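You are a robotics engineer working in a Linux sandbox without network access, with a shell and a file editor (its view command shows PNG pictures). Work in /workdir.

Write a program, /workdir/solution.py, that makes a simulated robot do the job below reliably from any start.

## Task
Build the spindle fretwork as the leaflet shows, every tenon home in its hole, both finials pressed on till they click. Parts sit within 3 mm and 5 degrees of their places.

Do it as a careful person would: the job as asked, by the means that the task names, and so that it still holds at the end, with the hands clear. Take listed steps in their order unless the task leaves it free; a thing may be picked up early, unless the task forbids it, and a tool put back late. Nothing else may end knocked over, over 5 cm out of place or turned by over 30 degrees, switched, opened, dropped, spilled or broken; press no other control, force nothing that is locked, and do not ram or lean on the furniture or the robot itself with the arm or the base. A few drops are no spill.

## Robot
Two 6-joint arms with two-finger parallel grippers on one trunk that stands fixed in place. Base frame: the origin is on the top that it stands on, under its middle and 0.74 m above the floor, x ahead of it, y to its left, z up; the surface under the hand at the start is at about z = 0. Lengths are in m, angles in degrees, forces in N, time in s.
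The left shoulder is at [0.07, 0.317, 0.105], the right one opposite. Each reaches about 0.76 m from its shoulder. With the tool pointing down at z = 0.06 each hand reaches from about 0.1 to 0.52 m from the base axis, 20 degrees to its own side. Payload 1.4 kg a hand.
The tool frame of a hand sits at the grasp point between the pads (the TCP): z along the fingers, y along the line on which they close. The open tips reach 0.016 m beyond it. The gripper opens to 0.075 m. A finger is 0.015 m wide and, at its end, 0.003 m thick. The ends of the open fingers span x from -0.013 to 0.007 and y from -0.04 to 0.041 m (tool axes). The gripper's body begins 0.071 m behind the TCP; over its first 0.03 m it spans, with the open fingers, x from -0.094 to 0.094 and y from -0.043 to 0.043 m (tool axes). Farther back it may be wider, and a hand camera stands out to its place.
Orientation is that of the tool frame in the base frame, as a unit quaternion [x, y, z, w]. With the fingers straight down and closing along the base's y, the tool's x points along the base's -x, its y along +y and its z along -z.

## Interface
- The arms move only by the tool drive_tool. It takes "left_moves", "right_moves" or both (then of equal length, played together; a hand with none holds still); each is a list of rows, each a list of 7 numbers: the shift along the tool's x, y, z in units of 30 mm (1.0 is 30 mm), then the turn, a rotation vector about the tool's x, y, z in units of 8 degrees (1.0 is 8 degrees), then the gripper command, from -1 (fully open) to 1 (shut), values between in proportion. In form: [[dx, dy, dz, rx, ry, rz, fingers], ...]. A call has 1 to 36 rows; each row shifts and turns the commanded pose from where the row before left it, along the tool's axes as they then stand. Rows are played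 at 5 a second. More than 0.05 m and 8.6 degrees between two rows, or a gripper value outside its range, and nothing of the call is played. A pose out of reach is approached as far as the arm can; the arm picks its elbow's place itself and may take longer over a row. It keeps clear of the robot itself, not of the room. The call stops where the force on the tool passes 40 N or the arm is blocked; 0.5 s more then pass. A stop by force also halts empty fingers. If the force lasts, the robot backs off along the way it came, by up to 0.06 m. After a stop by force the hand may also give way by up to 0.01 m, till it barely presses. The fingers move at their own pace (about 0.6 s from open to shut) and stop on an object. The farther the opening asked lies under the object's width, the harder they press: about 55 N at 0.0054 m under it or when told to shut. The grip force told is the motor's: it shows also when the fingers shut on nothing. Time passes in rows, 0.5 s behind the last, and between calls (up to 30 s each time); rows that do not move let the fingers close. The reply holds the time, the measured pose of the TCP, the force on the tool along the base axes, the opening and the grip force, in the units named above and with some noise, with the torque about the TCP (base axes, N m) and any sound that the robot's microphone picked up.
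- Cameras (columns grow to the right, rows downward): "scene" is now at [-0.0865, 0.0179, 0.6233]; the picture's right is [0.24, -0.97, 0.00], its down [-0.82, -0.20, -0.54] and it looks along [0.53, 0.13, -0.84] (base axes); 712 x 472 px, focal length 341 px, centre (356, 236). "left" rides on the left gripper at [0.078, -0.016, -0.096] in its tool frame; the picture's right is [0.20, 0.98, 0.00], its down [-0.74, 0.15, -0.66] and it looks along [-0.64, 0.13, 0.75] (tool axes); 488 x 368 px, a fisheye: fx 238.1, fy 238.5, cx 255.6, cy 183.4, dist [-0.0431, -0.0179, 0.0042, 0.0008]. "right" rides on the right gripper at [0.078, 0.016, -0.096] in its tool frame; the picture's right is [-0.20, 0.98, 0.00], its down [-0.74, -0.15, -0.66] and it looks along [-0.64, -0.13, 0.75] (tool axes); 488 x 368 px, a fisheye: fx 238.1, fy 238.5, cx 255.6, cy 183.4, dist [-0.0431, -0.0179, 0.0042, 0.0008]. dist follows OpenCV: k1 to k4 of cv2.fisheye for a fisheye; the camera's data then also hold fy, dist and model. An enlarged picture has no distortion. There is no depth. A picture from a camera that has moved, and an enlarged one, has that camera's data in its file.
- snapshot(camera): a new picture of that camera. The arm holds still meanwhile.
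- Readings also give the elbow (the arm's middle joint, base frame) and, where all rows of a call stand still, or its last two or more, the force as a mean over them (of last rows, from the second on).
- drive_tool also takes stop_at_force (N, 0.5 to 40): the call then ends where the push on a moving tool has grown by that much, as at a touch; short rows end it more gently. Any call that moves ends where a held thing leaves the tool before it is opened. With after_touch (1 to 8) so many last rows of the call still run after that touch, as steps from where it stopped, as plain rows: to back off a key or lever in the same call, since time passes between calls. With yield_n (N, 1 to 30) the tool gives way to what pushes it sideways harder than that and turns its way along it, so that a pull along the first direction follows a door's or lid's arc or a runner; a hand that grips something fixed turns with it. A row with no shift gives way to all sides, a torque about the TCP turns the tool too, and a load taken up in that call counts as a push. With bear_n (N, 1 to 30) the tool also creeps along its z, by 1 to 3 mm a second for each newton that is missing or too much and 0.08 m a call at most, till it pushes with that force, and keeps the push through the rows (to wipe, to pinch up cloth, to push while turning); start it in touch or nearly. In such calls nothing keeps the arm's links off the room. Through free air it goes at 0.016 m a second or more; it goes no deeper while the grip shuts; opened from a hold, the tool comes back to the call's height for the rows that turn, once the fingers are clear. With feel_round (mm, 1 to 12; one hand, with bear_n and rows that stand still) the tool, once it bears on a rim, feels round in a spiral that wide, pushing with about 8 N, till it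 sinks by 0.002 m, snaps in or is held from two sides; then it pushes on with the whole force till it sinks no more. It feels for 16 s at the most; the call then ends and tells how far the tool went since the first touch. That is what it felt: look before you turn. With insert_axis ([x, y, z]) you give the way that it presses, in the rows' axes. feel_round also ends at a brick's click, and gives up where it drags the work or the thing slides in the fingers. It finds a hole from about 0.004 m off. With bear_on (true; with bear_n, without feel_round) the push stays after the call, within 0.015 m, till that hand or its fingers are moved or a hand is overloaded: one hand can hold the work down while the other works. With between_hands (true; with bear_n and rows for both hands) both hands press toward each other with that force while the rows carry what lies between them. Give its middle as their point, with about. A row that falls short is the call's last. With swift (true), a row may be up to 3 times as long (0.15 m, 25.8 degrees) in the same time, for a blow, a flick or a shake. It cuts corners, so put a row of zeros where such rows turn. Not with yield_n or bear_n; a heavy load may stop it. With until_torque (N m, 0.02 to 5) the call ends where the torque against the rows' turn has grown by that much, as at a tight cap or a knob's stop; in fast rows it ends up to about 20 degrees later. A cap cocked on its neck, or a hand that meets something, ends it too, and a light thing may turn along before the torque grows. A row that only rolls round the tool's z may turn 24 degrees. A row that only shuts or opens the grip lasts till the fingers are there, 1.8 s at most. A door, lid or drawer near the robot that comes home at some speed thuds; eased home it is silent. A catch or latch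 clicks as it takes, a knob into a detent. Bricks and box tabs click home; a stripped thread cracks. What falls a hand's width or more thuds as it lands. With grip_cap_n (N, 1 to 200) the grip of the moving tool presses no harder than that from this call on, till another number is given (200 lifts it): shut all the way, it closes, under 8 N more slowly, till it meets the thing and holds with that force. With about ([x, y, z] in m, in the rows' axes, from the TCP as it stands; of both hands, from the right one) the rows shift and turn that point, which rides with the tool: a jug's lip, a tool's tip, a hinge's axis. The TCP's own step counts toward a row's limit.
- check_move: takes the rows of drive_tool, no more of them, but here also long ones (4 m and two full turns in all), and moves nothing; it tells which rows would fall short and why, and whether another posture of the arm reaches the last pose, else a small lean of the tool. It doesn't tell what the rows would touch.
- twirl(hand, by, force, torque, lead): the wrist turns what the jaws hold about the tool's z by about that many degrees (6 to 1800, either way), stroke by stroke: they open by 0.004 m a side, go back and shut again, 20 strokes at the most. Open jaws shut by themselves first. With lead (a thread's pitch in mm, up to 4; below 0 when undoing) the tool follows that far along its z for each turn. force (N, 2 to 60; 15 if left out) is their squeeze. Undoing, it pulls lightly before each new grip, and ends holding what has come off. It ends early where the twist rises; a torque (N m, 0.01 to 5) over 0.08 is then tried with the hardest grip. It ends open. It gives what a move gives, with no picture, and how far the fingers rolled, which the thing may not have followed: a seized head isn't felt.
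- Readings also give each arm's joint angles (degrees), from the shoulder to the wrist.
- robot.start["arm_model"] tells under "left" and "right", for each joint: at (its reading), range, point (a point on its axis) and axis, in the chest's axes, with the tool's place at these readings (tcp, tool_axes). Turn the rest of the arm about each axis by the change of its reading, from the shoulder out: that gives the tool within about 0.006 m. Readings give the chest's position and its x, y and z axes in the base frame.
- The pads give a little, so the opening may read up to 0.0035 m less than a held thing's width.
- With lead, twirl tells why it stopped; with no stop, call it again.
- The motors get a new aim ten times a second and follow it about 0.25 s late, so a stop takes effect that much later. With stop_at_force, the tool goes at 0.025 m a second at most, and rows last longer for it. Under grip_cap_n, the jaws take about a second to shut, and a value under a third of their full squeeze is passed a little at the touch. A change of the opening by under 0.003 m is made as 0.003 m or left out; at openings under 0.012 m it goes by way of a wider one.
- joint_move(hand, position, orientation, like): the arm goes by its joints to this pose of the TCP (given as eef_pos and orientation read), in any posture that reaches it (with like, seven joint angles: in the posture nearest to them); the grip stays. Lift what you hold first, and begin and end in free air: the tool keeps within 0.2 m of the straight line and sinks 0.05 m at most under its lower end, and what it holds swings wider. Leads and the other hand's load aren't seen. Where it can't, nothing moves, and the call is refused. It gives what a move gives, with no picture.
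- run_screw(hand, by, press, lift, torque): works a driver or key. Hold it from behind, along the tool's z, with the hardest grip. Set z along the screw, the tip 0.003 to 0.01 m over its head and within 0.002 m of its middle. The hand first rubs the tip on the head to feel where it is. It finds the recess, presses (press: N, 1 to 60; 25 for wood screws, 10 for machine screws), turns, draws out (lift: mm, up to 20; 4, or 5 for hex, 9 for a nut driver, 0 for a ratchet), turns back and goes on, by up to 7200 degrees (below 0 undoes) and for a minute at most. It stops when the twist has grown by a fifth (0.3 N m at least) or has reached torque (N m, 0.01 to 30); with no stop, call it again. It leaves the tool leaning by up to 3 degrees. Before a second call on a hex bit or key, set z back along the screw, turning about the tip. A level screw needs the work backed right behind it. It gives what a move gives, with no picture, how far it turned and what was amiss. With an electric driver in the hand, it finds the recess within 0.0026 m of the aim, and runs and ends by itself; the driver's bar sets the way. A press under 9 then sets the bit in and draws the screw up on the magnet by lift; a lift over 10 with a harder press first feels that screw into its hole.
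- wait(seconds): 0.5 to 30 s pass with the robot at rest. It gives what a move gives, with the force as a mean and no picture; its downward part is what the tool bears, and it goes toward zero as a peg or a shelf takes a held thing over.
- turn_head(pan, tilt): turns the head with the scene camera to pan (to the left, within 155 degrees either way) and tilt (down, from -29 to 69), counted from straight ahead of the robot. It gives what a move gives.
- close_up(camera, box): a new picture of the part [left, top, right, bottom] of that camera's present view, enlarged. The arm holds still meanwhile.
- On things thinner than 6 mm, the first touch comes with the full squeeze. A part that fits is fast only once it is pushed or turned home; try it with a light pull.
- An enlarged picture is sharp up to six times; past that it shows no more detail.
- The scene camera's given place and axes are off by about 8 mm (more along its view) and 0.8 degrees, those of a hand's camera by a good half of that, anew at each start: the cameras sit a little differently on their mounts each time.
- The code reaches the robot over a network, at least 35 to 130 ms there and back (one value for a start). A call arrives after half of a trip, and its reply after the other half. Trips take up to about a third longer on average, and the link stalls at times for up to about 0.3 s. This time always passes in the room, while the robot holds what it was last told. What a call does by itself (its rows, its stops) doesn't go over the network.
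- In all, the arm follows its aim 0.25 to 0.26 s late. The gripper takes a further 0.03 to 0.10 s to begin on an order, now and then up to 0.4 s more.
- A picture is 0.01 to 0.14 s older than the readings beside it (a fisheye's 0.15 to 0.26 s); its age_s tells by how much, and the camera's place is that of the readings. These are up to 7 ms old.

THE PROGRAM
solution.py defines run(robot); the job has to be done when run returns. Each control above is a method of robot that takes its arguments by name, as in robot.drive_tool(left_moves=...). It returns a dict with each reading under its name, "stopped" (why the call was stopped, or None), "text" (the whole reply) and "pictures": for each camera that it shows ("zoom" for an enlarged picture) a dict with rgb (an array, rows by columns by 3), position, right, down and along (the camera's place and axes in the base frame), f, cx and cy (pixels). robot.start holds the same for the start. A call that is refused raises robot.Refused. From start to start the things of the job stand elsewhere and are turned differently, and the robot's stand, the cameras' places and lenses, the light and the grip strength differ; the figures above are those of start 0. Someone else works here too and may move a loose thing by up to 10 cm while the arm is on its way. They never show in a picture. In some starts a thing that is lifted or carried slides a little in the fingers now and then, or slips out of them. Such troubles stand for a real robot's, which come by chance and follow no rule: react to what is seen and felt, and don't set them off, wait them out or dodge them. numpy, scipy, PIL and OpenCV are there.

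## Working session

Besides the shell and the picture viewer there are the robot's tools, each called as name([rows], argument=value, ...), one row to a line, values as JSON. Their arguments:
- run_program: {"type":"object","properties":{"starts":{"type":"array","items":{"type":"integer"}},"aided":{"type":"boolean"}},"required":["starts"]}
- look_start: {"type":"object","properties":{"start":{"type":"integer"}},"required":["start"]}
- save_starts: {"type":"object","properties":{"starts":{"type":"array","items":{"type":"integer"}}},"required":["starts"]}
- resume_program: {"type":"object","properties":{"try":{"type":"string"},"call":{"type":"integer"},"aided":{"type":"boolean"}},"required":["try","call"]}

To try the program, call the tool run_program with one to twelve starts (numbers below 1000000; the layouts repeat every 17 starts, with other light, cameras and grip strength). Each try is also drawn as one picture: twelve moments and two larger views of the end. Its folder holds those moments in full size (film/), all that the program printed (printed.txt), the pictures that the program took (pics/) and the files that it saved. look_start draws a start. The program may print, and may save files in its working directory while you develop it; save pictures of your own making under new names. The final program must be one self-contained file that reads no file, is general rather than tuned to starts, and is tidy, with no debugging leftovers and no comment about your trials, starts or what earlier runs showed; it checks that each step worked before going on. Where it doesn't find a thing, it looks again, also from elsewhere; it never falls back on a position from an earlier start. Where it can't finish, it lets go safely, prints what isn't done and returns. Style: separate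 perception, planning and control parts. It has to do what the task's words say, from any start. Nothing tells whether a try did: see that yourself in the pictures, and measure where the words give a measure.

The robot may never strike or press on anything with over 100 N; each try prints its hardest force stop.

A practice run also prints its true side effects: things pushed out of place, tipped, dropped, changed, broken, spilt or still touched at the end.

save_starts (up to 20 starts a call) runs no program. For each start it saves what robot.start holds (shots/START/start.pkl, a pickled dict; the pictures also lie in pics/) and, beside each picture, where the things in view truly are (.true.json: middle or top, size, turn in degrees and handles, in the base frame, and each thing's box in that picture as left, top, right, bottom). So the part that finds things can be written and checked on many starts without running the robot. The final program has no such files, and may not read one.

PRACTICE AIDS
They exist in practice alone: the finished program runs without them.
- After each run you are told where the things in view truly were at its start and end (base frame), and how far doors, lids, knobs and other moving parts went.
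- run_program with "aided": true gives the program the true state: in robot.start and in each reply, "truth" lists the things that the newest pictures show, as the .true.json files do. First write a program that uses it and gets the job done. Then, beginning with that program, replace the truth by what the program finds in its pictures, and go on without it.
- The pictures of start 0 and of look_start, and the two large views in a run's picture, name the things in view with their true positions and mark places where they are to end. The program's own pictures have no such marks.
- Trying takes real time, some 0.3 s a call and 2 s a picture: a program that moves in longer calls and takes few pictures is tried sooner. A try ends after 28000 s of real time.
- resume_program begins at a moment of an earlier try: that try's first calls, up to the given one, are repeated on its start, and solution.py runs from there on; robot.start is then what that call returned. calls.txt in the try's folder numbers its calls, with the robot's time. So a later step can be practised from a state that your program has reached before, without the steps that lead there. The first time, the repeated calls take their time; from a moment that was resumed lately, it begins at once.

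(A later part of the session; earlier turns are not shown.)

```bash
cd /workdir; cat src/c3_eyes.py src/c4_find.py
```

```text
# ======================================================================================
# Perception: looking at known things
# ======================================================================================

CELL = 2.5 * MM
WORK_AREA = np.stack(np.meshgrid(np.arange(0.02, 0.58, CELL), np.arange(-0.36, 0.64, CELL), 0, indexing="ij"), -1)[:, :, 0]
IN_HOLE = spread((0.2, 0.2, 0.1), (0.2, 0.2, 0.01))
LEANING = respread(spread(0.1, (1.2, 1.2, 0)), pose(p=10 * MM * UP))


def on_table(shape, T, shift, turn):
    """The covariance of a shape at pose T that may have been slid (mm) and turned (degrees) on the table."""
    return respread(spread((shift, shift, 0), (0, 0, turn)), pose(T[:3, :3], -T[:3, :3] @ shape.middle))


def slid(thing, shift, turn):
    return on_table(thing.shape, thing.pose(), shift, turn)


def in_fingers(thing, shift, turn):
    """The covariance of a held thing that may have slid (mm) and swivelled (degrees) between the pads."""
    return respread(spread((shift, 0.05 * shift, shift), (0.1 * turn, turn, 0.1 * turn)), thing.place.value)


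def unscreened(camera, points, chosen, screens):
    """Those of the chosen points (table frame) that no screen hides from the camera."""
    points, chosen = carry(inverse(camera.pose()), points), chosen.copy()
    for screen, T in screens:
        local = carry(inverse(T), points[chosen])
        chosen[chosen] = ~screen.hides(inverse(T)[:3, 3], local, 4 * MM) & (screen.distance(local) > 4 * MM)
    return chosen


class Eyes:
    """Takes enlarged pictures and corrects the belief by them."""

    def __init__(self, robot, world):
        self.robot, self.world, self.belief = robot, world, world.belief

    def shoot(self, camera, points, pad=8 * MM):
        """An enlarged picture of those of the points (table frame) that the camera covers, or None."""
        points = carry(inverse(camera.pose()), np.reshape(points, (-1, 3)))
        points = points[camera.covers(points)]
        if not len(points):
            return None
        pixels, pad = camera.pixels(points), pad * camera.lens["f"] / np.linalg.norm(points, axis=1, keepdims=True)
        return self.shoot_box(camera, (pixels - pad).min(0), (pixels + pad).max(0))

    def shoot_box(self, camera, low, high):
        middle, half = (low + high) / 2, np.maximum((high - low) / 2, camera.size / 16)
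        box = np.r_[np.maximum(middle - half, 0), np.minimum(middle + half, camera.size)]
        picture = self.robot.close_up(camera=camera.name, box=[float(edge) for edge in box])["pictures"]["zoom"]
        if camera.parent is not TABLE:
            camera.parent.moved_to(camera_pose(picture) @ inverse(camera.told))
        if camera.balance is None:
            camera.balance = self.white_balance(View(picture, np.ones(3)), camera)
        return View(picture, camera.balance)

    def overview(self, camera):
        """A picture of as much of the work area as the camera has before it."""
        if camera.parent is TABLE:
            return self.shoot(camera, WORK_AREA[::10, ::10])
        return self.shoot_box(camera, camera.size * (0.22, 0), camera.size * (0.82, 0.66))

    @staticmethod
    def sample(view, camera, points):
        """The colours at a grid of points in the table's frame, and which of them lie within the view."""
        points = carry(inverse(camera.pose()), points)
        pixels = view.project(points)
        return view.read(view.rgb, pixels), view.holds(pixels) & (points[..., 2] > 0.05)

    def white_balance(self, view, camera):
        """The gains that make the table grey: it is what most of the lighter part of the work area shows."""
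        colours, shown = self.sample(view, camera, WORK_AREA[::3, ::3])
        shown = unscreened(camera, WORK_AREA[::3, ::3], shown, self.world.screens(camera))
        colours = colours[shown & (colours.max(-1) < 250)]
        if len(colours) < 50:
            return np.ones(3)
        lightness = colours.mean(1, keepdims=True) + 1
        return 1 / np.median((colours / lightness)[lightness[:, 0] >= np.percentile(lightness, 40)], axis=0)

    def fit(self, view, camera, thing, leeway=None):
        expected, cov = self.belief.predict(camera, thing)
        cov = cov + spread(0.3, 0.15) + (0 if leeway is None else leeway)
        return align(view, thing.shape, expected, cov, self.world.screens(camera, thing))

    def try_out(self, view, camera, parent, guesses, screens):
        """The fit of each guess (kind, place on the parent, covariance), none of which is taken into the belief."""
        base, base_cov = self.belief.predict(camera, parent)
        return [align(view, SHAPES[kind], base @ place, respread(base_cov, place) + cov + spread(0.3, 0.15), screens)
                for kind, place, cov in guesses]

    def accept(self, camera, thing, fit):
        """Takes a fit into the belief, allowing for what the shapes and the edges cannot tell exactly."""
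        sight = thing.shape.middle - inverse(fit.anchor)[:3, 3]
        floor = spread(0.08, 0.03 if isinstance(thing.shape, Bar) else 0.08 * 0.1 / thing.shape.reach)
        floor[:3, :3] += np.outer(sight, sight) * (0.0002 / thing.shape.reach ** 0.7) ** 2
        soften = np.linalg.inv(np.eye(6) + fit.information @ floor)
        self.belief.fuse(camera, thing, fit.anchor, soften @ fit.information, soften @ fit.pull)

    def observe(self, view, camera, thing, leeways=()):
        """Seeks the thing where it should be, then with each leeway. True or False: seen or not. None: out of sight."""
        fits = []
        for leeway in (None, *leeways):
            fits.append(self.fit(view, camera, thing, leeway))
            if not fits[-1].in_sight:
                return None
            if fits[-1].good:
                if leeway is not None:
                    self.belief.loosen(thing.place, leeway)
                self.accept(camera, thing, fits[-1])
                return True
        if fits[0].fair and leeways and fits[0].quality > max(fit.quality for fit in fits) - 0.05:
            self.accept(camera, thing, fits[0])
            return True
        return False

    def observe_fingers(self, view, camera):
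        """Finds how a hand's camera sits on its mount from the outline of the fully open fingers."""
        expected, cov = self.belief.predict(camera, camera.fingers)
        fit = align(view, camera.fingers.shape, expected, cov + spread(0.2, 0.1))
        if fit.good and fit.quality > 0.7:
            self.accept(camera, camera.fingers, fit)

    def observe_setting(self, view, camera, base, spot, but=None):
        """Takes the bearings from the bar that a base stands on and from what it carries near a spot."""
        while base is not TABLE and base.parent is not TABLE:
            base = base.parent
        if base is not TABLE:
            self.observe(view, camera, base, [slid(base, 3, 2)])
            riders = [rider for rider in self.world.riders(base) if rider is not but]
            riders.sort(key=lambda rider: rider.shape.distance(carry(inverse(rider.pose()), [spot]))[0])
            for rider in riders[:3]:
                self.observe(view, camera, rider, [LEANING] if rider.kind in RODS else [])

    def gauge(self, view, camera, part, seat):
        """Finds how high above its seat a part stands. True or False: seen or plainly not there. None: cannot tell."""
        play = spread((0.3, 0.3, 3), (0.7, 0.7, 0.15))
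        guesses = [(part.kind, shifted(seat.place, height * UP), play) for height in np.arange(0, seat.stroke + 3 * MM, 6 * MM)]
        fits = self.try_out(view, camera, seat.base, guesses, self.world.screens(camera, part))
        fit, (_, place, _) = max(zip(fits, guesses), key=lambda pair: pair[0].merit if pair[0].in_sight else 0)
        if fit.good and fit.quality > 0.62:
            self.belief.set_down(part, seat.base, place, play)
            self.accept(camera, part, fit)
            return True
        return False if fit.quality < 0.4 and all(fit.in_sight and fit.open_share > 0.4 for fit in fits) else None


# ======================================================================================
# Perception: finding things that are not known yet
# ======================================================================================

def bar_spots(wood, shape, count=3):
    """The likeliest poses of a bar in a map of the work area that holds 1 for wood, -1 for none and 0 for unseen."""
    wood = cv2.resize(wood.astype(np.float32), None, fx=0.5, fy=0.5, interpolation=cv2.INTER_AREA)
    reach = int((shape.reach + 30 * MM) / (2 * CELL))
    grid = np.stack(np.mgrid[-reach:reach + 1, -reach:reach + 1], -1) * 2 * CELL
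    yaws, scores = np.arange(0, 180, 3) * DEG, []
    for yaw in yaws:
        beyond = np.abs(grid @ rot_z(yaw)[:2, :2]) - shape.half[:2]
        ring = np.abs(beyond.max(-1) - 18 * MM) < 7 * MM
        zones = ((beyond.max(-1) < 0, 0.5), (ring & (beyond[..., 0] < 0), -0.35), (ring & (beyond[..., 1] < 0), -0.15))
        kernel = sum(weight * zone / zone.sum() for zone, weight in zones)
        scores.append(cv2.filter2D(wood, -1, kernel, borderType=cv2.BORDER_CONSTANT))
    best, spots = np.max(scores, axis=0), []
    while len(spots) < count and best.max() > 0.3:
        row, col = np.unravel_index(best.argmax(), best.shape)
        yaw = yaws[np.argmax([score[row, col] for score in scores])]
        spots.append(pose(rot_z(yaw), WORK_AREA[0, 0] + CELL * np.array([2 * row + 0.5, 2 * col + 0.5, 0])))
        cv2.circle(best, (int(col), int(row)), 6, 0, -1)
    return spots


def resting(kind, middle, lean, yaw, shift, turn):
    """A guess at a part on the table with its axis leaning from upright: (kind, place, covariance)."""
    shape, R = SHAPES[kind], rot_z(yaw) @ rot_y(lean)
    depth = (shape.profile[:, 0] * np.sin(lean) - shape.profile[:, 1] * np.cos(lean)).max()
    T = pose(R, (middle - R @ shape.middle) * [1, 1, 0] + depth * UP)
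    tipping = 14 if kind == "ball" and lean else 2.5 if kind in RODS else 0.5
    tipped = respread(spread(2 if kind in RODS else 0.2, (tipping, tipping, 0)), pose(p=-shape.middle))
    return kind, T, on_table(shape, T, shift, turn) + tipped


def guesses_at(spot, length, bearing):
    """What a patch of wood of that length may be, in rounds from the usual to the rare."""
    if length > 85 * MM:
        return [[resting(kind, spot, 90 * DEG, bearing + flip, 10, 4) for kind in RODS for flip in (0, np.pi)]]
    yaws = np.arange(0, 360, 30) * DEG
    return [[resting("ball", spot, 0, 0, 6, 0)] + [resting("finial", spot, 90 * DEG, yaw, 6, 12) for yaw in yaws],
            [resting("finial", spot, 0, 0, 6, 0)]
            + [resting("ball", spot, lean * DEG, yaw, 6, 0) for lean in (30, 60, 88) for yaw in yaws[::1 + (lean == 30)]]]


class Finder:
    """Makes out the parts of the kit among whatever else is on the table."""

    def __init__(self, eyes):
        self.eyes, self.world = eyes, eyes.world

    def wood_map(self, view, camera, height):
        """For each cell of the work area at that height: 1 for wood not yet accounted for, -1 for none, 0 for unseen."""
        points = WORK_AREA + height * UP
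        colours, shown = self.eyes.sample(view, camera, points)
        shown = unscreened(camera, points, shown, self.world.arm_screens(camera))
        red, green, blue = np.moveaxis(colours, -1, 0)
        wood = shown & (is_wood(woodness(colours)) > 0.5) & (red - green > 0.3 * (red - blue)) & (green > 0.42 * red)
        return 2.0 * unscreened(camera, points, wood, self.world.screens(camera)) - shown

    def adopt(self, camera, parent, guess, fit):
        kind, place, cov = guess
        thing = self.world.add(kind, parent, place, cov)
        self.eyes.accept(camera, thing, fit)
        if parent is TABLE:
            self.world.ground += list(thing.outline()[:, :2])
        return thing

    def find_bar(self, view, camera, kind):
        """Seeks a rail or a rack in an overview and makes sure of it in a closer picture."""
        shape, choices = SHAPES[kind], []
        for T in bar_spots(self.wood_map(view, camera, shape.half[2]), shape):
            guess = (kind, T, on_table(shape, T, 11, 4) + spread(0.05, 0.02))
            choices.append((self.fit_bar(view, camera, guess).merit, guess))
        for _, guess in sorted(choices, key=lambda choice: -choice[0])[:2]:
            closer = self.eyes.shoot(camera, carry(guess[1], shape.corners), 25 * MM)
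            fit = closer and self.fit_bar(closer, camera, guess)
            if fit and fit.good and fit.quality > 0.72 and fit.open_share > 0.15:
                return self.adopt(camera, TABLE, guess, fit)
        return None

    def fit_bar(self, view, camera, guess):
        kind, T, _ = guess
        screens = self.world.screens(camera)
        if kind == "rack":
            screens += [(SHAPES["post"], inverse(camera.pose()) @ T @ pose(p=hole)) for hole in SHAPES[kind].holes]
        return self.eyes.try_out(view, camera, TABLE, [guess], screens)[0]

    def patches(self, view, camera):
        """Patches of wood in an overview that have the size of a part: (spot on the table, length, bearing)."""
        height, found = 12 * MM, []
        wood = (self.wood_map(view, camera, height) > 0).astype(np.uint8)
        wood = cv2.morphologyEx(cv2.morphologyEx(wood, cv2.MORPH_CLOSE, np.ones((3, 3))), cv2.MORPH_OPEN, np.ones((3, 3)))
        count, labels = cv2.connectedComponents(wood)
        for label in range(1, count):
            cells = WORK_AREA[labels == label]
            if 150 * MM ** 2 < len(cells) * CELL ** 2 < 7000 * MM ** 2:
                axis = np.linalg.eigh(np.cov(cells.T))[1][:, 2]
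                along = (cells - cells.mean(0)) @ axis
                length, spot = np.ptp(along), cells.mean(0) + axis * (along.min() + along.max()) / 2
                ends = (-1, 1) if 55 * MM < length <= 85 * MM else (0,)
                found += [(spot + end * axis * (length / 2 - 18 * MM), length, np.arctan2(axis[1], axis[0]))
                          for end in ends if length < 220 * MM]
        return found

    def find_loose(self, view, camera, kinds):
        """Takes a closer picture of each patch of wood in an overview and adopts those that are parts of these kinds."""
        for spot, length, bearing in self.patches(view, camera):
            rounds = guesses_at(spot, length, bearing)
            if not any(guess[0] in kinds for guess in rounds[0]):
                continue
            closer = self.eyes.shoot(camera, [spot + 12 * MM * UP], max(length / 2, 25 * MM) + 25 * MM)
            choices = []
            for guesses in rounds if closer else ():
                fits = self.eyes.try_out(closer, camera, TABLE, guesses, self.world.screens(camera))
                choices += [(fit, guess) for fit, guess in zip(fits, guesses) if fit.good and fit.open_share > 0.5]
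                if any(fit.merit > 0.8 for fit, _ in choices):
                    break
            if choices:
                fit, guess = max(choices, key=lambda choice: choice[0].merit)
                if fit.merit > 0.72 and fit.edges >= 55:
                    self.adopt(camera, TABLE, guess, fit)

    def rod_scores(self, view, camera, rod):
        """How well each kind of rod fits where this one stands, in a list that is empty if too little is in sight."""
        guesses = [(kind, rod.place.value, spread(0.4, 0.5)) for kind in RODS]
        fits = self.eyes.try_out(view, camera, rod.parent, guesses, self.world.screens(camera, rod))
        return [[fit.merit for fit in fits]] if all(fit.in_sight and fit.open_share > 0.45 for fit in fits) else []


def rod_kind(scores):
    """The kind of rod that the scores of some views speak for; None for an empty hole."""
    mean = np.mean(scores, axis=0) if scores else np.zeros(len(RODS))
    return RODS[mean.argmax()] if mean.max() > 0.5 else None


def is_clear(scores):
    if not scores:
        return False
    second, best = np.sort(np.mean(scores, axis=0))[-2:]
    return best < 0.35 or best > 0.65 and best - second > 0.08 or len(scores) >= 3
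```

```bash
cd /workdir; cat src/d_plan.py
```

```text
# ======================================================================================
# Planning
# ======================================================================================

class Trouble(Exception):
    """A step did not go as planned; it may be tried anew."""


TRAVEL_CLEARANCE = 22 * MM
BACK_OFF = 45 * MM
STEP_BACK = 25 * MM
HOVER = 7 * MM


class Fence:
    """The space known to be free of other things: over the kit, widening upward, and high up round the arms' feet."""

    CEILING = 0.63
    DISCS = np.array([(x, y * sign) for x, y in ((0.06, 0.3), (-0.14, 0.38)) for sign in (-1, 1)])

    def __init__(self, ground):
        feet = [arm_foot(side)[:2] for side in SIDES]
        self.sides = ConvexHull(np.array(ground + feet)).equations if ground else None

    def distance(self, points):
        """How far inside the points are."""
        flat, z = points[:, :2], points[:, 2]
        inside = np.minimum(0.27 - cdist(flat, self.DISCS).min(1), z - 0.2)
        if self.sides is not None:
            inside = np.maximum(inside, 15 * MM + 0.3 * z - (flat @ self.sides[:, :2].T + self.sides[:, 2]).max(1))
        return np.minimum(inside, self.CEILING - z)


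class Obstacles:
    """What one arm, with a given finger gap and whatever it holds, has to keep clear of."""

    def __init__(self, world, arm, gap, loaded=True, ignore=()):
        self.arm, self.gap, self.fence = arm, gap, Fence(world.ground)
        held = world.riders(arm)
        self.load = np.zeros((0, 4))
        for thing in held if loaded else ():
            balls = thing.shape.spheres()
            self.load = np.r_[self.load, np.c_[carry(relative(arm, thing), balls[:, :3]), balls[:, 3]]]
        self.solids = [(thing.shape, thing.pose()) for thing in world.things if thing not in held and thing not in ignore]
        self.solids += [(other.body(PARKED[side]), np.eye(4)) for side, other in world.arms.items() if other is not arm]
        self.solids.append((POLE, np.eye(4)))

    def add(self, shape, T):
        self.solids.append((shape, T))
        return self

    def clearance(self, joints, table_factor=1.0):
        """For each posture, the least distance to anything (up to 40 mm) and how far the arm is inside the fence."""
        centres, radii = self.arm.balls_at(joints, self.gap, self.load)
        trunk = len(LINK_BALLS[0]) + len(LINK_BALLS[1])
        hand = trunk + len(LINK_BALLS[2]) + len(LINK_BALLS[3])
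        own = np.linalg.norm(centres[:, hand::3, None] - centres[:, None, :trunk], axis=3) - radii[hand::3, None] - radii[:trunk]
        fenced = self.fence.distance(centres[:, trunk:].reshape(-1, 3)).reshape(len(centres), -1) - radii[trunk:]
        centres, radii = centres[:, len(LINK_BALLS[0]) + 2:], radii[len(LINK_BALLS[0]) + 2:]
        points, radii = centres.reshape(-1, 3), np.tile(radii, len(centres))
        room = np.minimum(table_factor * (points[:, 2] - radii), 40 * MM)
        for shape, T in self.solids:
            near = ((points - carry(T, shape.middle)) ** 2).sum(1) < (shape.reach + radii + 40 * MM) ** 2
            if near.any():
                room[near] = np.minimum(room[near], shape.distance(carry(inverse(T), points[near])) - radii[near])
        return np.array([np.minimum(room.reshape(len(centres), -1).min(1), own.min((1, 2)) + 5 * MM), fenced.min(1)])


def joint_travel(change):
    """Roughly how far (m) the hand moves with a change of posture."""
    return np.linalg.norm(change * [0.45, 0.45, 0.4, 0.35, 0.3, 0.2], axis=-1)


def between(a, b, step):
    return np.linspace(a, b, 2 + int(joint_travel(b - a) / step))


def find_route(obstacles, start, goal):
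    """Postures from start to goal between which the arm can move freely: two random trees that grow together."""
    ends, side = np.array([start, goal]), obstacles.arm.side
    tight, least_room = obstacles.clearance(ends), min(joint_room(side, ends).min() - 0.01, 0)

    def free(a, b):
        path = between(a, b, 10 * MM)
        away = joint_travel(path[:, None] - ends)
        needed = (tight[:, None] - [[[1.5 * MM]], [[5 * MM]]] + 0.15 * np.maximum(away - 0.02, 0)).min(2)
        needed = np.minimum(needed, [[TRAVEL_CLEARANCE], [0]])
        return (joint_room(side, path) >= least_room).all() and (obstacles.clearance(path) >= needed).all()

    def nearest(tree, posture):
        return tree[joint_travel(np.array([branch[-1] for branch in tree]) - posture).argmin()]

    if free(start, goal):
        return [start, goal]
    rng, trees = np.random.default_rng(0), ([[start]], [[goal]])
    for attempt in range(1200):
        grown, other = trees[attempt % 2], trees[1 - attempt % 2]
        sample = start + rng.random() * (goal - start) + rng.normal((0, -12, -15, 0, 0, 0), (20, 20, 25, 25, 20, 25)) * DEG
        branch = nearest(grown, sample)
        tip = branch[-1] + (sample - branch[-1]) * min(1, rng.uniform(0.03, 0.2) / joint_travel(sample - branch[-1]))
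        if free(branch[-1], tip):
            grown.append(branch + [tip])
            if free(tip, nearest(other, tip)[-1]):
                route = grown[-1] + nearest(other, tip)[::-1]
                return shorten(route[::-1] if attempt % 2 else route, free)
    raise Trouble("no free way for the %s arm" % side)


def shorten(route, free):
    route = [route[0]] + [posture for a, b in zip(route, route[1:]) for posture in between(a, b, 0.06)[1:]]
    short, at = [route[0]], 0
    while at < len(route) - 1:
        at = next((k for k in range(len(route) - 1, at + 1, -1) if free(route[at], route[k])), at + 1)
        short.append(route[at])
    return short


class Grip:
    """A way to hold a part: a point of it (mm) lies between the pads, depth beyond the TCP; the tilt counts from its z."""

    def __init__(self, point, depth, tilt_deg, width, merit, roll_deg=0, pinch=True):
        self.tool = pose(rot_y(np.pi - tilt_deg * DEG) @ rot_z(roll_deg * DEG), np.array(point) * MM) @ pose(p=-depth * MM * UP)
        self.depth, self.width, self.merit, self.pinch = depth * MM, width * MM, merit, pinch
        self.opening = self.width + (16 if pinch else 7) * MM


def grips_for(kind):
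    """A little tilt keeps the soft wrist right above the part; much tilt is for parts that lie on their side."""
    if kind == "top rail":
        return [Grip((along, 0, 9), 9.5, tilt, 40, -abs(along) / 40 - abs(tilt) / 60)
                for along in range(-125, 126, 25) for tilt in (-32, -20, 10, 20, 32)]
    steep = (55, 62, 70, 80, 90, -90, -80, -70)
    if kind == "finial":
        return [Grip((0, 0, 7), 6.5, tilt, 24, -abs(abs(tilt) - 70) / 25) for tilt in steep]
    if kind == "ball":
        return [Grip((0, 0, 0), 5.5, tilt, 29, -abs(tilt - 22) / 15) for tilt in (12, 16, 20, 25, 30, 36, 45, *steep[:5])]
    height, width = {"post": (112, 28), "spindle": (119, 14)}.get(kind, (114, 10))
    return ([Grip((0, 0, height), 0, tilt, width, -abs(tilt - 14) / 12) for tilt in (12, 16, 20, 25, 30, 38)]
            + [Grip((0, 0, height), 5 if kind == "post" else 11, tilt, width, -3 - abs(tilt) / 30) for tilt in steep])


def spare_grips(kind):
    """Further grips that will do for moving a part to a better spot; a finial can also be held end to end."""
    if kind != "finial":
        return []
    return ([Grip((0, 0, 7), 6.5, tilt, 24, -abs(abs(tilt) - 90) / 40) for tilt in (-120, -105, -60, 105, 120)]
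            + [Grip((0, 0, 20.5), 7.5, 90, 41, -1, roll) for roll in (-90, 90)])


def presses_for(kind):
    """Ways to bear on a part that is already on its seat; a ball is pushed by the finger tips astride its dowel."""
    if kind == "ball":
        return [Grip((0, 0, 14), 16, tilt, 13, -tilt / 10, pinch=False) for tilt in (16, 22, 26, 30, 34, 38, 44)]
    if kind == "finial":
        return [Grip((0, 0, 22), 0, tilt, 24, -abs(tilt - 11) / 4) for tilt in (9, 11, 13, 15, 17, 20, 24)]
    return [grip for grip in grips_for(kind) if grip.tool[2, 2] < -0.8]


def twins(kind):
    """The turns that leave a part looking the same."""
    turns = [pose(rot_z(a * DEG)) for a in range(0, 360, 180 if kind == "top rail" else 10)]
    return turns + [turn @ pose(rot_x(np.pi)) for turn in turns] if kind == "ball" else turns


def backed_off(tool, distance=BACK_OFF):
    return shifted(tool, -distance * tool[:3, 2])


def approach(tool):
    return [tool, backed_off(tool, BACK_OFF / 2), backed_off(tool)]


def best_station(obstacles, ways, least=1.5 * MM):
    """Of several ways (lists of tool poses), the one with most room: (merit, its number), or None."""
    arm, numbers, postures = obstacles.arm, [], []
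    for number, way in enumerate(ways):
        joints = list(itertools.takewhile(lambda found: found is not None, map(arm.joints_at, way)))
        if len(joints) == len(way):
            numbers.append(number)
            postures.append(joints)
    if not numbers:
        return None
    postures = np.array(postures)
    room = joint_room(arm.side, postures).min(1)
    usable = room > (1 * DEG if least else -1 * DEG)
    if not usable.any():
        return None
    numbers, postures, room = np.array(numbers)[usable], postures[usable], room[usable]
    clearance, fenced = obstacles.clearance(postures.reshape(-1, 6), 4.0).reshape(2, len(postures), -1).min(2)
    merit = (-6 * np.exp(-clearance / (4 * MM)) - 2 * np.exp(-room / (3 * DEG)) + np.minimum(fenced, 0) / (15 * MM)
             - (postures[:, 0, 4] / (45 * DEG)) ** 2 - 0.4 * (postures[:, 0, 5] / (90 * DEG)) ** 2)
    merit[clearance < least] = -np.inf
    return (merit.max(), numbers[merit.argmax()]) if np.isfinite(merit.max()) else None


class Seat:
    """Where a part belongs: a place on its base, entered from above over the stroke (mm) and let go of at the slack."""

    def __init__(self, kind, base, place, stroke, slack=0.0):
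        self.kind, self.base, self.place = kind, base, place
        self.stroke, self.slack, self.unknowns = stroke * MM, slack * MM, base.unknowns

    def pose(self):
        return self.base.pose() @ self.place

    def height_of(self, part):
        """How far a part stands above this seat; a rail by its higher end."""
        return carry(relative(self, part), part.ends() * [1, 1, 0])[:, 2].max()

    def tool_for(self, part, height, like):
        """The tool's pose, turned as little as can be from like, that has a held part at a height above this seat."""
        held, goal = part.place.value, self.pose()
        R = like[:3, :3] @ held[:3, :3]
        for axis in (2, 0) if isinstance(part.shape, Bar) else (2,):
            R = rot_onto(R[:, axis], goal[:3, axis] * np.sign(R[:, axis] @ goal[:3, axis])) @ R
        return pose(R, goal[:3, 3] + height * (UP if self.base is TABLE else goal[:3, 2])) @ inverse(held)


class Plan:
    """One arm's way to go about a part: the grip and the tool's pose in the frame of the part or of its seat."""

    def __init__(self, arm, part, grip, tool, merit):
        self.arm, self.part, self.grip, self.tool, self.merit = arm, part, grip, tool, merit


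def best_plan(plans):
    return max(filter(None, plans), key=lambda plan: plan.merit, default=None)


def plan_taking(world, arm, part, start, grip):
    """The best way to take up a part that lies at the pose start with this grip, or None."""
    tools = [turn @ grip.tool for turn in twins(part.kind) if (start @ turn @ grip.tool)[2, 2] < -0.3]
    obstacles = Obstacles(world, arm, grip.opening, loaded=False, ignore=[part]).add(part.shape, start)
    best = best_station(obstacles, [approach(start @ tool) for tool in tools])
    return best and Plan(arm, part, grip, tools[best[1]], best[0])


def plan_leaving(world, arm, part, seat, grip, tool):
    """The best way to seat a part that is held like that (the tool's pose in the part's frame), or None."""
    released = shifted(seat.pose(), seat.slack * UP)
    tools, ways = [], []
    for turned in (turn @ tool for turn in twins(part.kind)):
        hover = arm.joints_at(shifted(seat.pose() @ turned, (seat.stroke + HOVER) * UP))
        if hover is not None and joint_room(arm.side, hover) > 2 * DEG:
            tools.append(turned)
            ways.append(approach(released @ turned))
    obstacles = Obstacles(world, arm, grip.opening, loaded=False, ignore=[part]).add(part.shape, released)
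    best = best_station(obstacles, ways)
    return best and Plan(arm, part, grip, tools[best[1]], best[0])


def plan_transfer(world, arm, part, start, seat, grips):
    """The best way for this arm to take a part from the pose start so that it can bring it to the seat, or None."""
    plans = []
    for grip in grips:
        take = plan_taking(world, arm, part, start, grip)
        leave = take and plan_leaving(world, arm, part, seat, grip, take.tool)
        if leave:
            plans.append(Plan(arm, part, grip, take.tool, grip.merit + take.merit + leave.merit))
    return best_plan(plans)


def plan_pressing(world, arm, part, seat):
    """The best way for this arm to press a part from where it is down into its seat, or None."""
    plans, obstacles = [], functools.partial(Obstacles, world, arm, ignore=[part])
    start = shifted(seat.pose(), max(seat.height_of(part), 0) * UP)
    for grip in presses_for(part.kind):
        tools = [turn @ grip.tool for turn in twins(part.kind) if turn[2, 2] > 0]
        ways = [[T @ tool for T in (seat.pose(), blend(seat.pose(), start, 0.5), start)]
                + [backed_off(T @ tool, STEP_BACK) for T in (seat.pose(), start)] for tool in tools]
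        best = best_station(obstacles(grip.opening), ways)
        if best:
            plans.append(Plan(arm, part, grip, tools[best[1]], grip.merit + best[0]))
    return best_plan(plans)


def free_holes(world, rack):
    return [hole for hole in rack.shape.holes
            if all(np.linalg.norm(rod.place.value[:2, 3] - hole[:2]) > 10 * MM for rod in world.all_on(rack))]


def rests_for(world, part):
    """Seats in which a part can be put aside: free holes of the racks for a rod, then the roomiest spots on the table."""
    racks = world.all_of("rack") if part.kind in RODS else []
    others = [thing for thing in world.things if thing is not part and thing.parent is TABLE]
    fence, balls, spots, rng = Fence(world.ground), part.shape.spheres(), [], np.random.default_rng(0)
    for spot, yaw in itertools.product(WORK_AREA[8::12, ::12].reshape(-1, 3), range(0, 1 if part.kind == "ball" else 360, 45)):
        if part.kind == "top rail":
            T = pose(rot_z(yaw * DEG), spot)
        else:
            T = resting(part.kind, spot, 0 if part.kind == "ball" else 90 * DEG, yaw * DEG, 0, 0)[1]
        points = carry(T, balls[:, :3])
        room = min([fence.distance(points).min() + 10 * MM, POLE.distance(points).min() - 30 * MM]
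                   + [np.linalg.norm(points - arm_foot(side) * [1, 1, 0], axis=1).min() - 0.11 for side in SIDES]
                   + [thing.shape.distance(carry(inverse(thing.pose()), points)).min() for thing in others]) - balls[:, 3].max()
        if room > 22 * MM:
            spots.append((min(room, 50 * MM) + 10 * MM * rng.random(), Seat(part.kind, TABLE, T, 12)))
    return ([Seat(part.kind, rack, pose(p=hole), 19) for rack in racks for hole in free_holes(world, rack)]
            + [seat for _, seat in sorted(spots, key=lambda spot: -spot[0])])


def plan_relay(world, part, seat):
    """Where to put a part down on the way so that it can be taken anew for its seat: (first plan, rest), or None."""
    def best_few(plans):
        return sorted(filter(None, plans), key=lambda plan: -plan.merit - plan.grip.merit)[:3]

    grips, takes, leaves, choices = grips_for(part.kind), [], [], []
    for arm in world.arms.values():
        takes += best_few(plan_taking(world, arm, part, part.pose(), grip) for grip in grips + spare_grips(part.kind))
        leaves += best_few(plan_leaving(world, arm, part, seat, grip, grip.tool) for grip in grips)
    for rest in rests_for(world, part) if takes and leaves else ():
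        seconds = [(plan_taking(world, leave.arm, part, rest.pose(), leave.grip), leave) for leave in leaves]
        seconds = [(take.merit + leave.merit + leave.grip.merit, leave.arm) for take, leave in seconds if take]
        for take in takes if len(seconds) >= min(3, len(leaves)) else ():
            first = plan_leaving(world, take.arm, part, rest, take.grip, take.tool)
            if first:
                second = max(merit + (arm is take.arm) for merit, arm in seconds)
                choices.append((take.grip.merit + take.merit + first.merit + second + take.arm.learnt, take, rest))
        if len({rest for _, _, rest in choices}) >= 12:
            break
    return max(choices, key=lambda choice: choice[0])[1:] if choices else None


def plan_viewpoint(world, arm, target, swing_deg, tilt_deg, distance, lowest=0.24):
    """A posture, as near to the wish as can be, in which the hand's camera sees the target ahead of the fingers."""
    eye, outward = world.cameras[arm.side].mount.value[:3, 3], target - arm_foot(arm.side)
    obstacles, choices = Obstacles(world, arm, arm.gap), []
    for swing, tilt, away, aside in itertools.product(range(-75, 76, 15), range(15, 66, 10), np.arange(0.2, 0.6, 0.05), (0, 18)):
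        R = rot_z(np.arctan2(outward[1], outward[0]) + swing * DEG) @ rot_y(np.pi - tilt * DEG)
        tool = pose(R, target - R @ (eye + away * rot_y(-(aside + 4) * DEG)[:, 2]))
        joints = arm.joints_at(tool) if tool[2, 3] >= lowest else None
        if joints is not None and joint_room(arm.side, joints) > 3 * DEG:
            wish = np.array([(swing - swing_deg) / 20, (tilt - tilt_deg) / 20, (away - distance) / 0.08, 1 - aside / 18])
            choices.append((wish @ wish, joints))
    for _, joints in sorted(choices, key=lambda choice: choice[0]):
        if (obstacles.clearance(joints)[:, 0] > (35 * MM, 0)).all():
            return joints
    return None
```

```bash
cd /workdir; cat src/e_control.py src/f1_survey.py
```

```text
# ======================================================================================
# Control
# ======================================================================================

ROW_SHIFT, ROW_TURN, MOST_ROWS = 30 * MM, 8 * DEG, 36
FAINT_FORCE = 3.0
SINKING = 0.22 * MM  # how much lower than it is the tool reads for each newton that it bears


def stride(a, b):
    """The size of a move between two poses, with turns counted at a hand's length."""
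    change = pose_log(inverse(a) @ b)
    return max(np.linalg.norm(change[:3]), 0.25 * np.linalg.norm(change[3:]))


class Hand:
    """Moves one arm and its fingers. Poses handed to it are true poses of the tool in the table's frame."""

    def __init__(self, robot, world, side):
        self.robot, self.world, self.side = robot, world, side
        self.arm, self.camera = world.arms[side], world.cameras[side]
        self.fingers, self.reply, self.snaps = -1.0, robot.start, 0

    def play(self, readings, rest=1, start=None, **options):
        """Drives from the present reading through further ones, a row each, and rests for some rows."""
        poses = [self.arm.reading() if start is None else start] + list(readings)
        changes = [pose_log(inverse(a) @ b) for a, b in zip(poses, poses[1:])] + [np.zeros(6)] * rest
        rows = [[*map(float, change / np.repeat([ROW_SHIFT, ROW_TURN], 3)), self.fingers] for change in changes]
        for first in range(0, len(rows), MOST_ROWS):
            try:
                self.reply = self.robot.drive_tool(**{self.side + "_moves": rows[first:first + MOST_ROWS]}, **options)
            except self.robot.Refused as refusal:
                raise Trouble("a move was refused: %s" % refusal) from refusal
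            for arm in self.world.arms.values():
                arm.moved_to(arm.read_tool(self.reply))
                arm.gap = self.reply[arm.side + "_finger_gap"]
            self.snaps += any(word in self.reply["text"].partition("heard")[2] for word in ("snap", "click"))
            if self.reply["stopped"]:
                raise Trouble("the %s arm was stopped: %s" % (self.side, self.reply["stopped"]))

    def set_fingers(self, gap):
        order = float(np.clip(1 - 2 * gap / WIDEST_GAP, -1, 1))
        if order != self.fingers:
            self.fingers = order
            self.play([], rest=3)

    def reading_at(self, T):
        joints = self.arm.joints_at(T)
        if joints is None or joint_room(self.side, joints) < -1.5 * DEG:
            raise Trouble("the %s arm cannot reach that pose" % self.side)
        return tool_pose(self.side, joints)

    def glide(self, T, step=8 * MM, rest=1):
        """Goes straight to a pose nearby."""
        start, end = self.arm.reading(), self.reading_at(T)
        count = 1 + int(stride(start, end) / step)
        self.play([blend(start, end, k / count) for k in range(1, count + 1)], rest)

    def miss(self, T, point):
        """How far a point that rides on the tool is from where pose T would have it."""
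        return carry(self.arm.pose(), point) - carry(T, point)

    def force(self):
        """The upward force on the tool, as the motors tell it."""
        return self.reply.get(self.side + "_mean force", self.reply[self.side + "_ft_force"])[2]

    def settle(self, T, tolerance=0.7 * MM, points=((0, 0, 0),), step=8 * MM):
        """Glides to a pose and makes up for what the soft joints fall short of, unless something is in the way."""
        for _ in range(4):
            self.glide(T, step)
            if np.linalg.norm(self.miss(T, points), axis=1).max() < tolerance or self.force() > 7:
                break

    def wrist_bend(self, point):
        """How far the joints of the soft wrist yield to each newton of upward force at a point of the tool."""
        lever = self.arm.reading()[:3, :3] @ point
        return joint_levers(self.side, self.arm.joints) @ np.r_[UP, np.cross(lever, UP)] * JOINT_GIVE

    def reaim(self, aim, new_aim):
        """Changes the posture that the joints aim at, which under load is not the one they have."""
        new_aim = np.clip(new_aim, LOWEST - 2 * DEG, HIGHEST + 2 * DEG)
        poses = tool_pose(self.side, between(aim, new_aim, 3 * MM))
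        self.play(poses[1:], 3, poses[0])
        return new_aim

    def push(self, seated, points, end, firm, most):
        """Lowers points of the tool toward a height above where the pose seated has them, and tells the height reached.

        It stops at a snap, at the force most, or near the end where the force is by firm above that of sliding.
        The wrist is aimed as far beyond its place as the load bends it back, so that the push stays upright."""
        self.play([], rest=3)
        idle, snaps, height = self.force(), self.snaps, self.miss(seated, points)[:, 2].max()
        step, force, drag, aim = 2.5 * MM, 0.0, 0.0, self.arm.joints
        for _ in range(80):
            step = min(step, max(height - end + 1 * MM, 1.2 * MM))
            goal = joints_for(self.side, self.reading_at(shifted(seated, (height - step) * UP)))
            bend = self.wrist_bend(np.mean(points, axis=0))
            braced = max((self.arm.joints - aim) @ bend / (bend @ bend + 1e-9), 0)
            aim = self.reaim(aim, aim + goal - self.arm.joints - 0.7 * bend * max(force - FAINT_FORCE - braced, 0))
            before, height = height, self.miss(seated, points)[:, 2].max()
            force = self.force() - idle if self.force() - idle > FAINT_FORCE else 0.0
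            lag = self.arm.reading()[2, 3] - tool_pose(self.side, aim + bend * force)[2, 3]
            at_end = height < end + 2 * MM and force > drag + firm or height + SINKING * force < end - 1.5 * MM
            if at_end or force > most or lag > (10 + force) * MM or self.snaps > snaps:
                break
            sliding = before - height > 0.6 * step
            drag = force if sliding and height > end + 3 * MM else drag
            step = min(1.5 * step, 8 * MM) if sliding else 1.2 * MM
        if force or lag > 2 * MM:
            self.reaim(aim, self.arm.joints)
        return height + SINKING * force

    def withdraw(self, shift):
        """Shifts the tool that far, or as far as the arm can."""
        for share in (1, 0.75, 0.5, 0.25):
            T = shifted(self.arm.pose(), share * shift)
            joints = self.arm.joints_at(T)
            if joints is not None and joint_room(self.side, joints) > -1 * DEG:
                return self.glide(T, 6 * MM)

    def back_off(self, distance=BACK_OFF):
        self.withdraw(-distance * self.arm.pose()[:3, 2])

    def follow(self, route, obstacles):
        """Goes along a route of postures, slowly at its corners and where it is tight."""
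        legs = [between(a, b, 3 * MM) for a, b in zip(route, route[1:])]
        path = np.concatenate([legs[0][:1]] + [leg[1:] for leg in legs])
        poses = tool_pose(self.side, path)
        way = np.r_[0, np.cumsum([stride(a, b) for a, b in zip(poses, poses[1:])])]
        corners = way[np.r_[0, np.cumsum([len(leg) - 1 for leg in legs])]]
        pace = np.clip(obstacles.clearance(path)[0], 8 * MM, 32 * MM)
        pace = np.minimum(pace, np.sqrt((5 * MM) ** 2 + 14 * MM * np.abs(way[:, None] - corners).min(1)))
        times = np.r_[0, np.cumsum(np.diff(way) / pace[1:])]
        ticks = np.linspace(0, times[-1], 2 + int(times[-1]))[1:]
        self.play(tool_pose(self.side, np.array([np.interp(ticks, times, joint) for joint in path.T]).T))

    def travel_to(self, joints):
        if joint_travel(joints - self.arm.joints) > 5 * MM:
            obstacles = Obstacles(self.world, self.arm, self.arm.gap)
            self.follow(find_route(obstacles, self.arm.joints, joints), obstacles)

    def travel(self, T):
        self.travel_to(joints_for(self.side, self.reading_at(T)))

    def park(self):
        if joint_travel(PARKED[self.side] - self.arm.joints) > 30 * MM:
            self.travel_to(PARKED[self.side])

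    def rise(self):
        """From the starting pose straight up, leaning the tool as the wrist needs it, to above all parts."""
        start, wrist = self.arm.reading(), heading(self.arm.joints[0] + np.pi / 2)
        heights = np.linspace(start[2, 3], 0.27, 12)[1:]
        self.play([pose(rot_exp(-wrist * np.interp(z, (0.14, 0.27), (0, 30 * DEG))) @ start[:3, :3], [*start[:2, 3], z])
                   for z in heights])


# ======================================================================================
# Control: looking around
# ======================================================================================

BARS = {"bottom rail": 1, "top rail": 1, "rack": 2}
TOUR = ((0, 35, 0.4), (35, 45, 0.3), (-30, 30, 0.3), (30, 45, 0.3), (-35, 55, 0.3), (20, 25, 0.35))


class Survey:
    """Moves the arms out of the scene camera's way, or their cameras about, to learn where everything is."""

    def __init__(self, robot):
        self.world = World(robot.start)
        self.eyes = Eyes(robot, self.world)
        self.finder, self.scene = Finder(self.eyes), self.world.cameras["scene"]
        self.hands = {side: Hand(robot, self.world, side) for side in SIDES}
        self.hand, self.unsorted = None, {}

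    def begin(self):
        for hand in self.hands.values():
            hand.rise()
        for view, camera in self.outlooks():
            self.find_bars(view, camera)
            self.finder.find_loose(view, camera, SHAPES)
            if all(len(self.world.all_of(kind)) == count for kind, count in BARS.items()):
                break
        for rail in self.world.all_of("bottom rail"):
            self.use(self.sides_by_ease(rail.middle())[0])
        self.sort_rods()

    def park(self):
        for hand in sorted(self.hands.values(), key=lambda hand: hand is not self.hand):
            if not self.world.all_of("top rail") or self.world.all_of("top rail")[0].parent is not hand.arm:
                hand.park()

    def use(self, side):
        """Makes way for that arm and, the first time, learns its errors."""
        for hand in self.hands.values():
            if hand.side != side:
                hand.park()
        self.hand = self.hands[side]
        if not self.hand.arm.learnt:
            self.learn_arm(self.hand)
            self.hand.arm.learnt = True
        return self.hand

    def sides_by_ease(self, target):
        return sorted(SIDES, key=lambda side: np.linalg.norm(target - arm_foot(side)) - 0.25 * self.world.arms[side].learnt)

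    def view_from_hand(self, hand, target, *wish):
        """Takes the hand to where its camera sees the target; tells if there is such a place."""
        joints = plan_viewpoint(self.world, hand.arm, target, *wish)
        if joints is not None:
            hand.travel_to(joints)
        return joints is not None

    def observe_bars(self, view, camera, target):
        bars = [bar for bar in self.world.all_on(TABLE) if bar.kind in BARS]
        for bar in sorted(bars, key=lambda bar: np.linalg.norm(bar.middle() - target)):
            self.eyes.observe(view, camera, bar)

    def learn_arm(self, hand):
        """Finds the errors of an arm and its camera by looking at the nearest rails and racks from several sides."""
        bars = [bar.middle() for bar in self.world.all_on(TABLE) if bar.kind in BARS]
        bars.sort(key=lambda middle: np.linalg.norm(middle - arm_foot(hand.side)))
        for target, wish in zip(itertools.cycle(bars[:3]), TOUR):
            if self.view_from_hand(hand, target, *wish):
                view = self.eyes.overview(hand.camera)
                self.eyes.observe_fingers(view, hand.camera)
                self.observe_bars(view, hand.camera, target)

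    def outlooks(self):
        """Overviews (view, camera) of the table: the scene camera's, then the hands' of what has been hidden so far."""
        self.park()
        view, camera = self.eyes.overview(self.scene), self.scene
        cells, spots = WORK_AREA[::4, ::4] + 12 * MM * UP, list(WORK_AREA[48::60, 40::64].reshape(-1, 3))
        interest = np.exp(np.minimum(Fence(self.world.ground).distance(cells.reshape(-1, 3)), 0) / 0.08)
        for _ in range(10):
            if view is not None:
                yield view, camera
                shown = unscreened(camera, cells, self.eyes.sample(view, camera, cells)[1], self.world.screens(camera))
                interest *= np.where(shown.ravel(), 0.1, 1)
            target = spots.pop(np.argmax((cdist(spots, cells.reshape(-1, 3)) < 0.11) @ interest))
            hand, view = self.use(self.sides_by_ease(target)[0]), None
            if self.view_from_hand(hand, target, 0, 15, 0.35):
                view, camera = self.eyes.overview(hand.camera), hand.camera
                self.observe_bars(view, camera, target)

    def find_bars(self, view, camera):
        for kind, count in BARS.items():
            for _ in range(count - len(self.world.all_of(kind))):
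                bar = self.finder.find_bar(view, camera, kind)
                if bar is not None and kind == "rack":
                    self.doubt_holes(bar)

    def doubt_holes(self, rack):
        """Until they have been looked at, the holes of a rack that seem free count as holding the thickest rod."""
        for hole in free_holes(self.world, rack):
            self.unsorted[self.world.add("post", rack, pose(p=hole), IN_HOLE)] = []

    def sort_rods(self):
        """Looks at the racks from the side to tell what stands in their doubtful holes."""
        for rack in self.world.all_of("rack"):
            rods = [rod for rod in self.world.all_on(rack) if rod in self.unsorted]
            for side, tilt, offset in itertools.product(self.sides_by_ease(rack.middle()), (50, 35), (0, 35)):
                if all(is_clear(self.unsorted[rod]) for rod in rods):
                    break
                hand, target = self.use(side), rack.middle() + 60 * MM * UP
                outward, across = target - arm_foot(side), rack.pose()[:3, 1]
                swing = np.arctan(np.cross(outward, across)[2] / (outward @ across + 1e-9)) / DEG
                if self.view_from_hand(hand, target, np.clip(swing, -55, 55) - np.sign(swing) * offset, tilt, 0.35):
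                    view = self.eyes.shoot(hand.camera, np.concatenate([thing.outline() for thing in (rack, *rods)]))
                    if view and self.eyes.observe(view, hand.camera, rack, [slid(rack, 3, 2)]):
                        for rod in rods:
                            self.unsorted[rod] += self.finder.rod_scores(view, hand.camera, rod)
            for rod in rods:
                kind = rod_kind(self.unsorted.pop(rod))
                self.world.forget(rod)
                if kind is not None:
                    self.world.add(kind, rack, rod.place.value, IN_HOLE)

    def free_parts(self, kind):
        return [part for part in self.world.all_of(kind) if part.parent is TABLE or getattr(part.parent, "kind", "") == "rack"]

    def seek(self, kind):
        """Looks from one place after another until a free part of that kind is known."""
        if kind in RODS:
            for rack in self.world.all_of("rack"):
                self.doubt_holes(rack)
            self.sort_rods()
        for view, camera in self.outlooks() if not self.free_parts(kind) else ():
            self.find_bars(view, camera)
            self.finder.find_loose(view, camera, [kind])
            self.sort_rods()
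            if self.free_parts(kind):
                return
        if not self.free_parts(kind):
            raise Trouble("no %s is to be found" % kind)

    def take_stock(self):
        """Checks on what lies on the table with the scene camera, forgets what is gone and seeks it anew."""
        self.park()
        moved = [thing for thing in self.world.all_on(TABLE) if self.check_on(thing) is False]
        riders = {thing: self.world.riders(thing) for thing in moved}
        for thing in moved:
            self.world.forget(thing)
        view = self.eyes.overview(self.scene)
        for thing in moved:
            found = riders[thing] and self.finder.find_bar(view, self.scene, thing.kind)
            if found:
                self.world.carry_over(riders[thing], thing, found)
        self.find_bars(view, self.scene)
        self.finder.find_loose(view, self.scene, SHAPES)
        self.sort_rods()

    def check_on(self, thing):
        view = self.eyes.shoot(self.scene, thing.outline(), 25 * MM)
        return view and self.eyes.observe(view, self.scene, thing, [slid(thing, 3, 2), slid(thing, 10, 6)])
```

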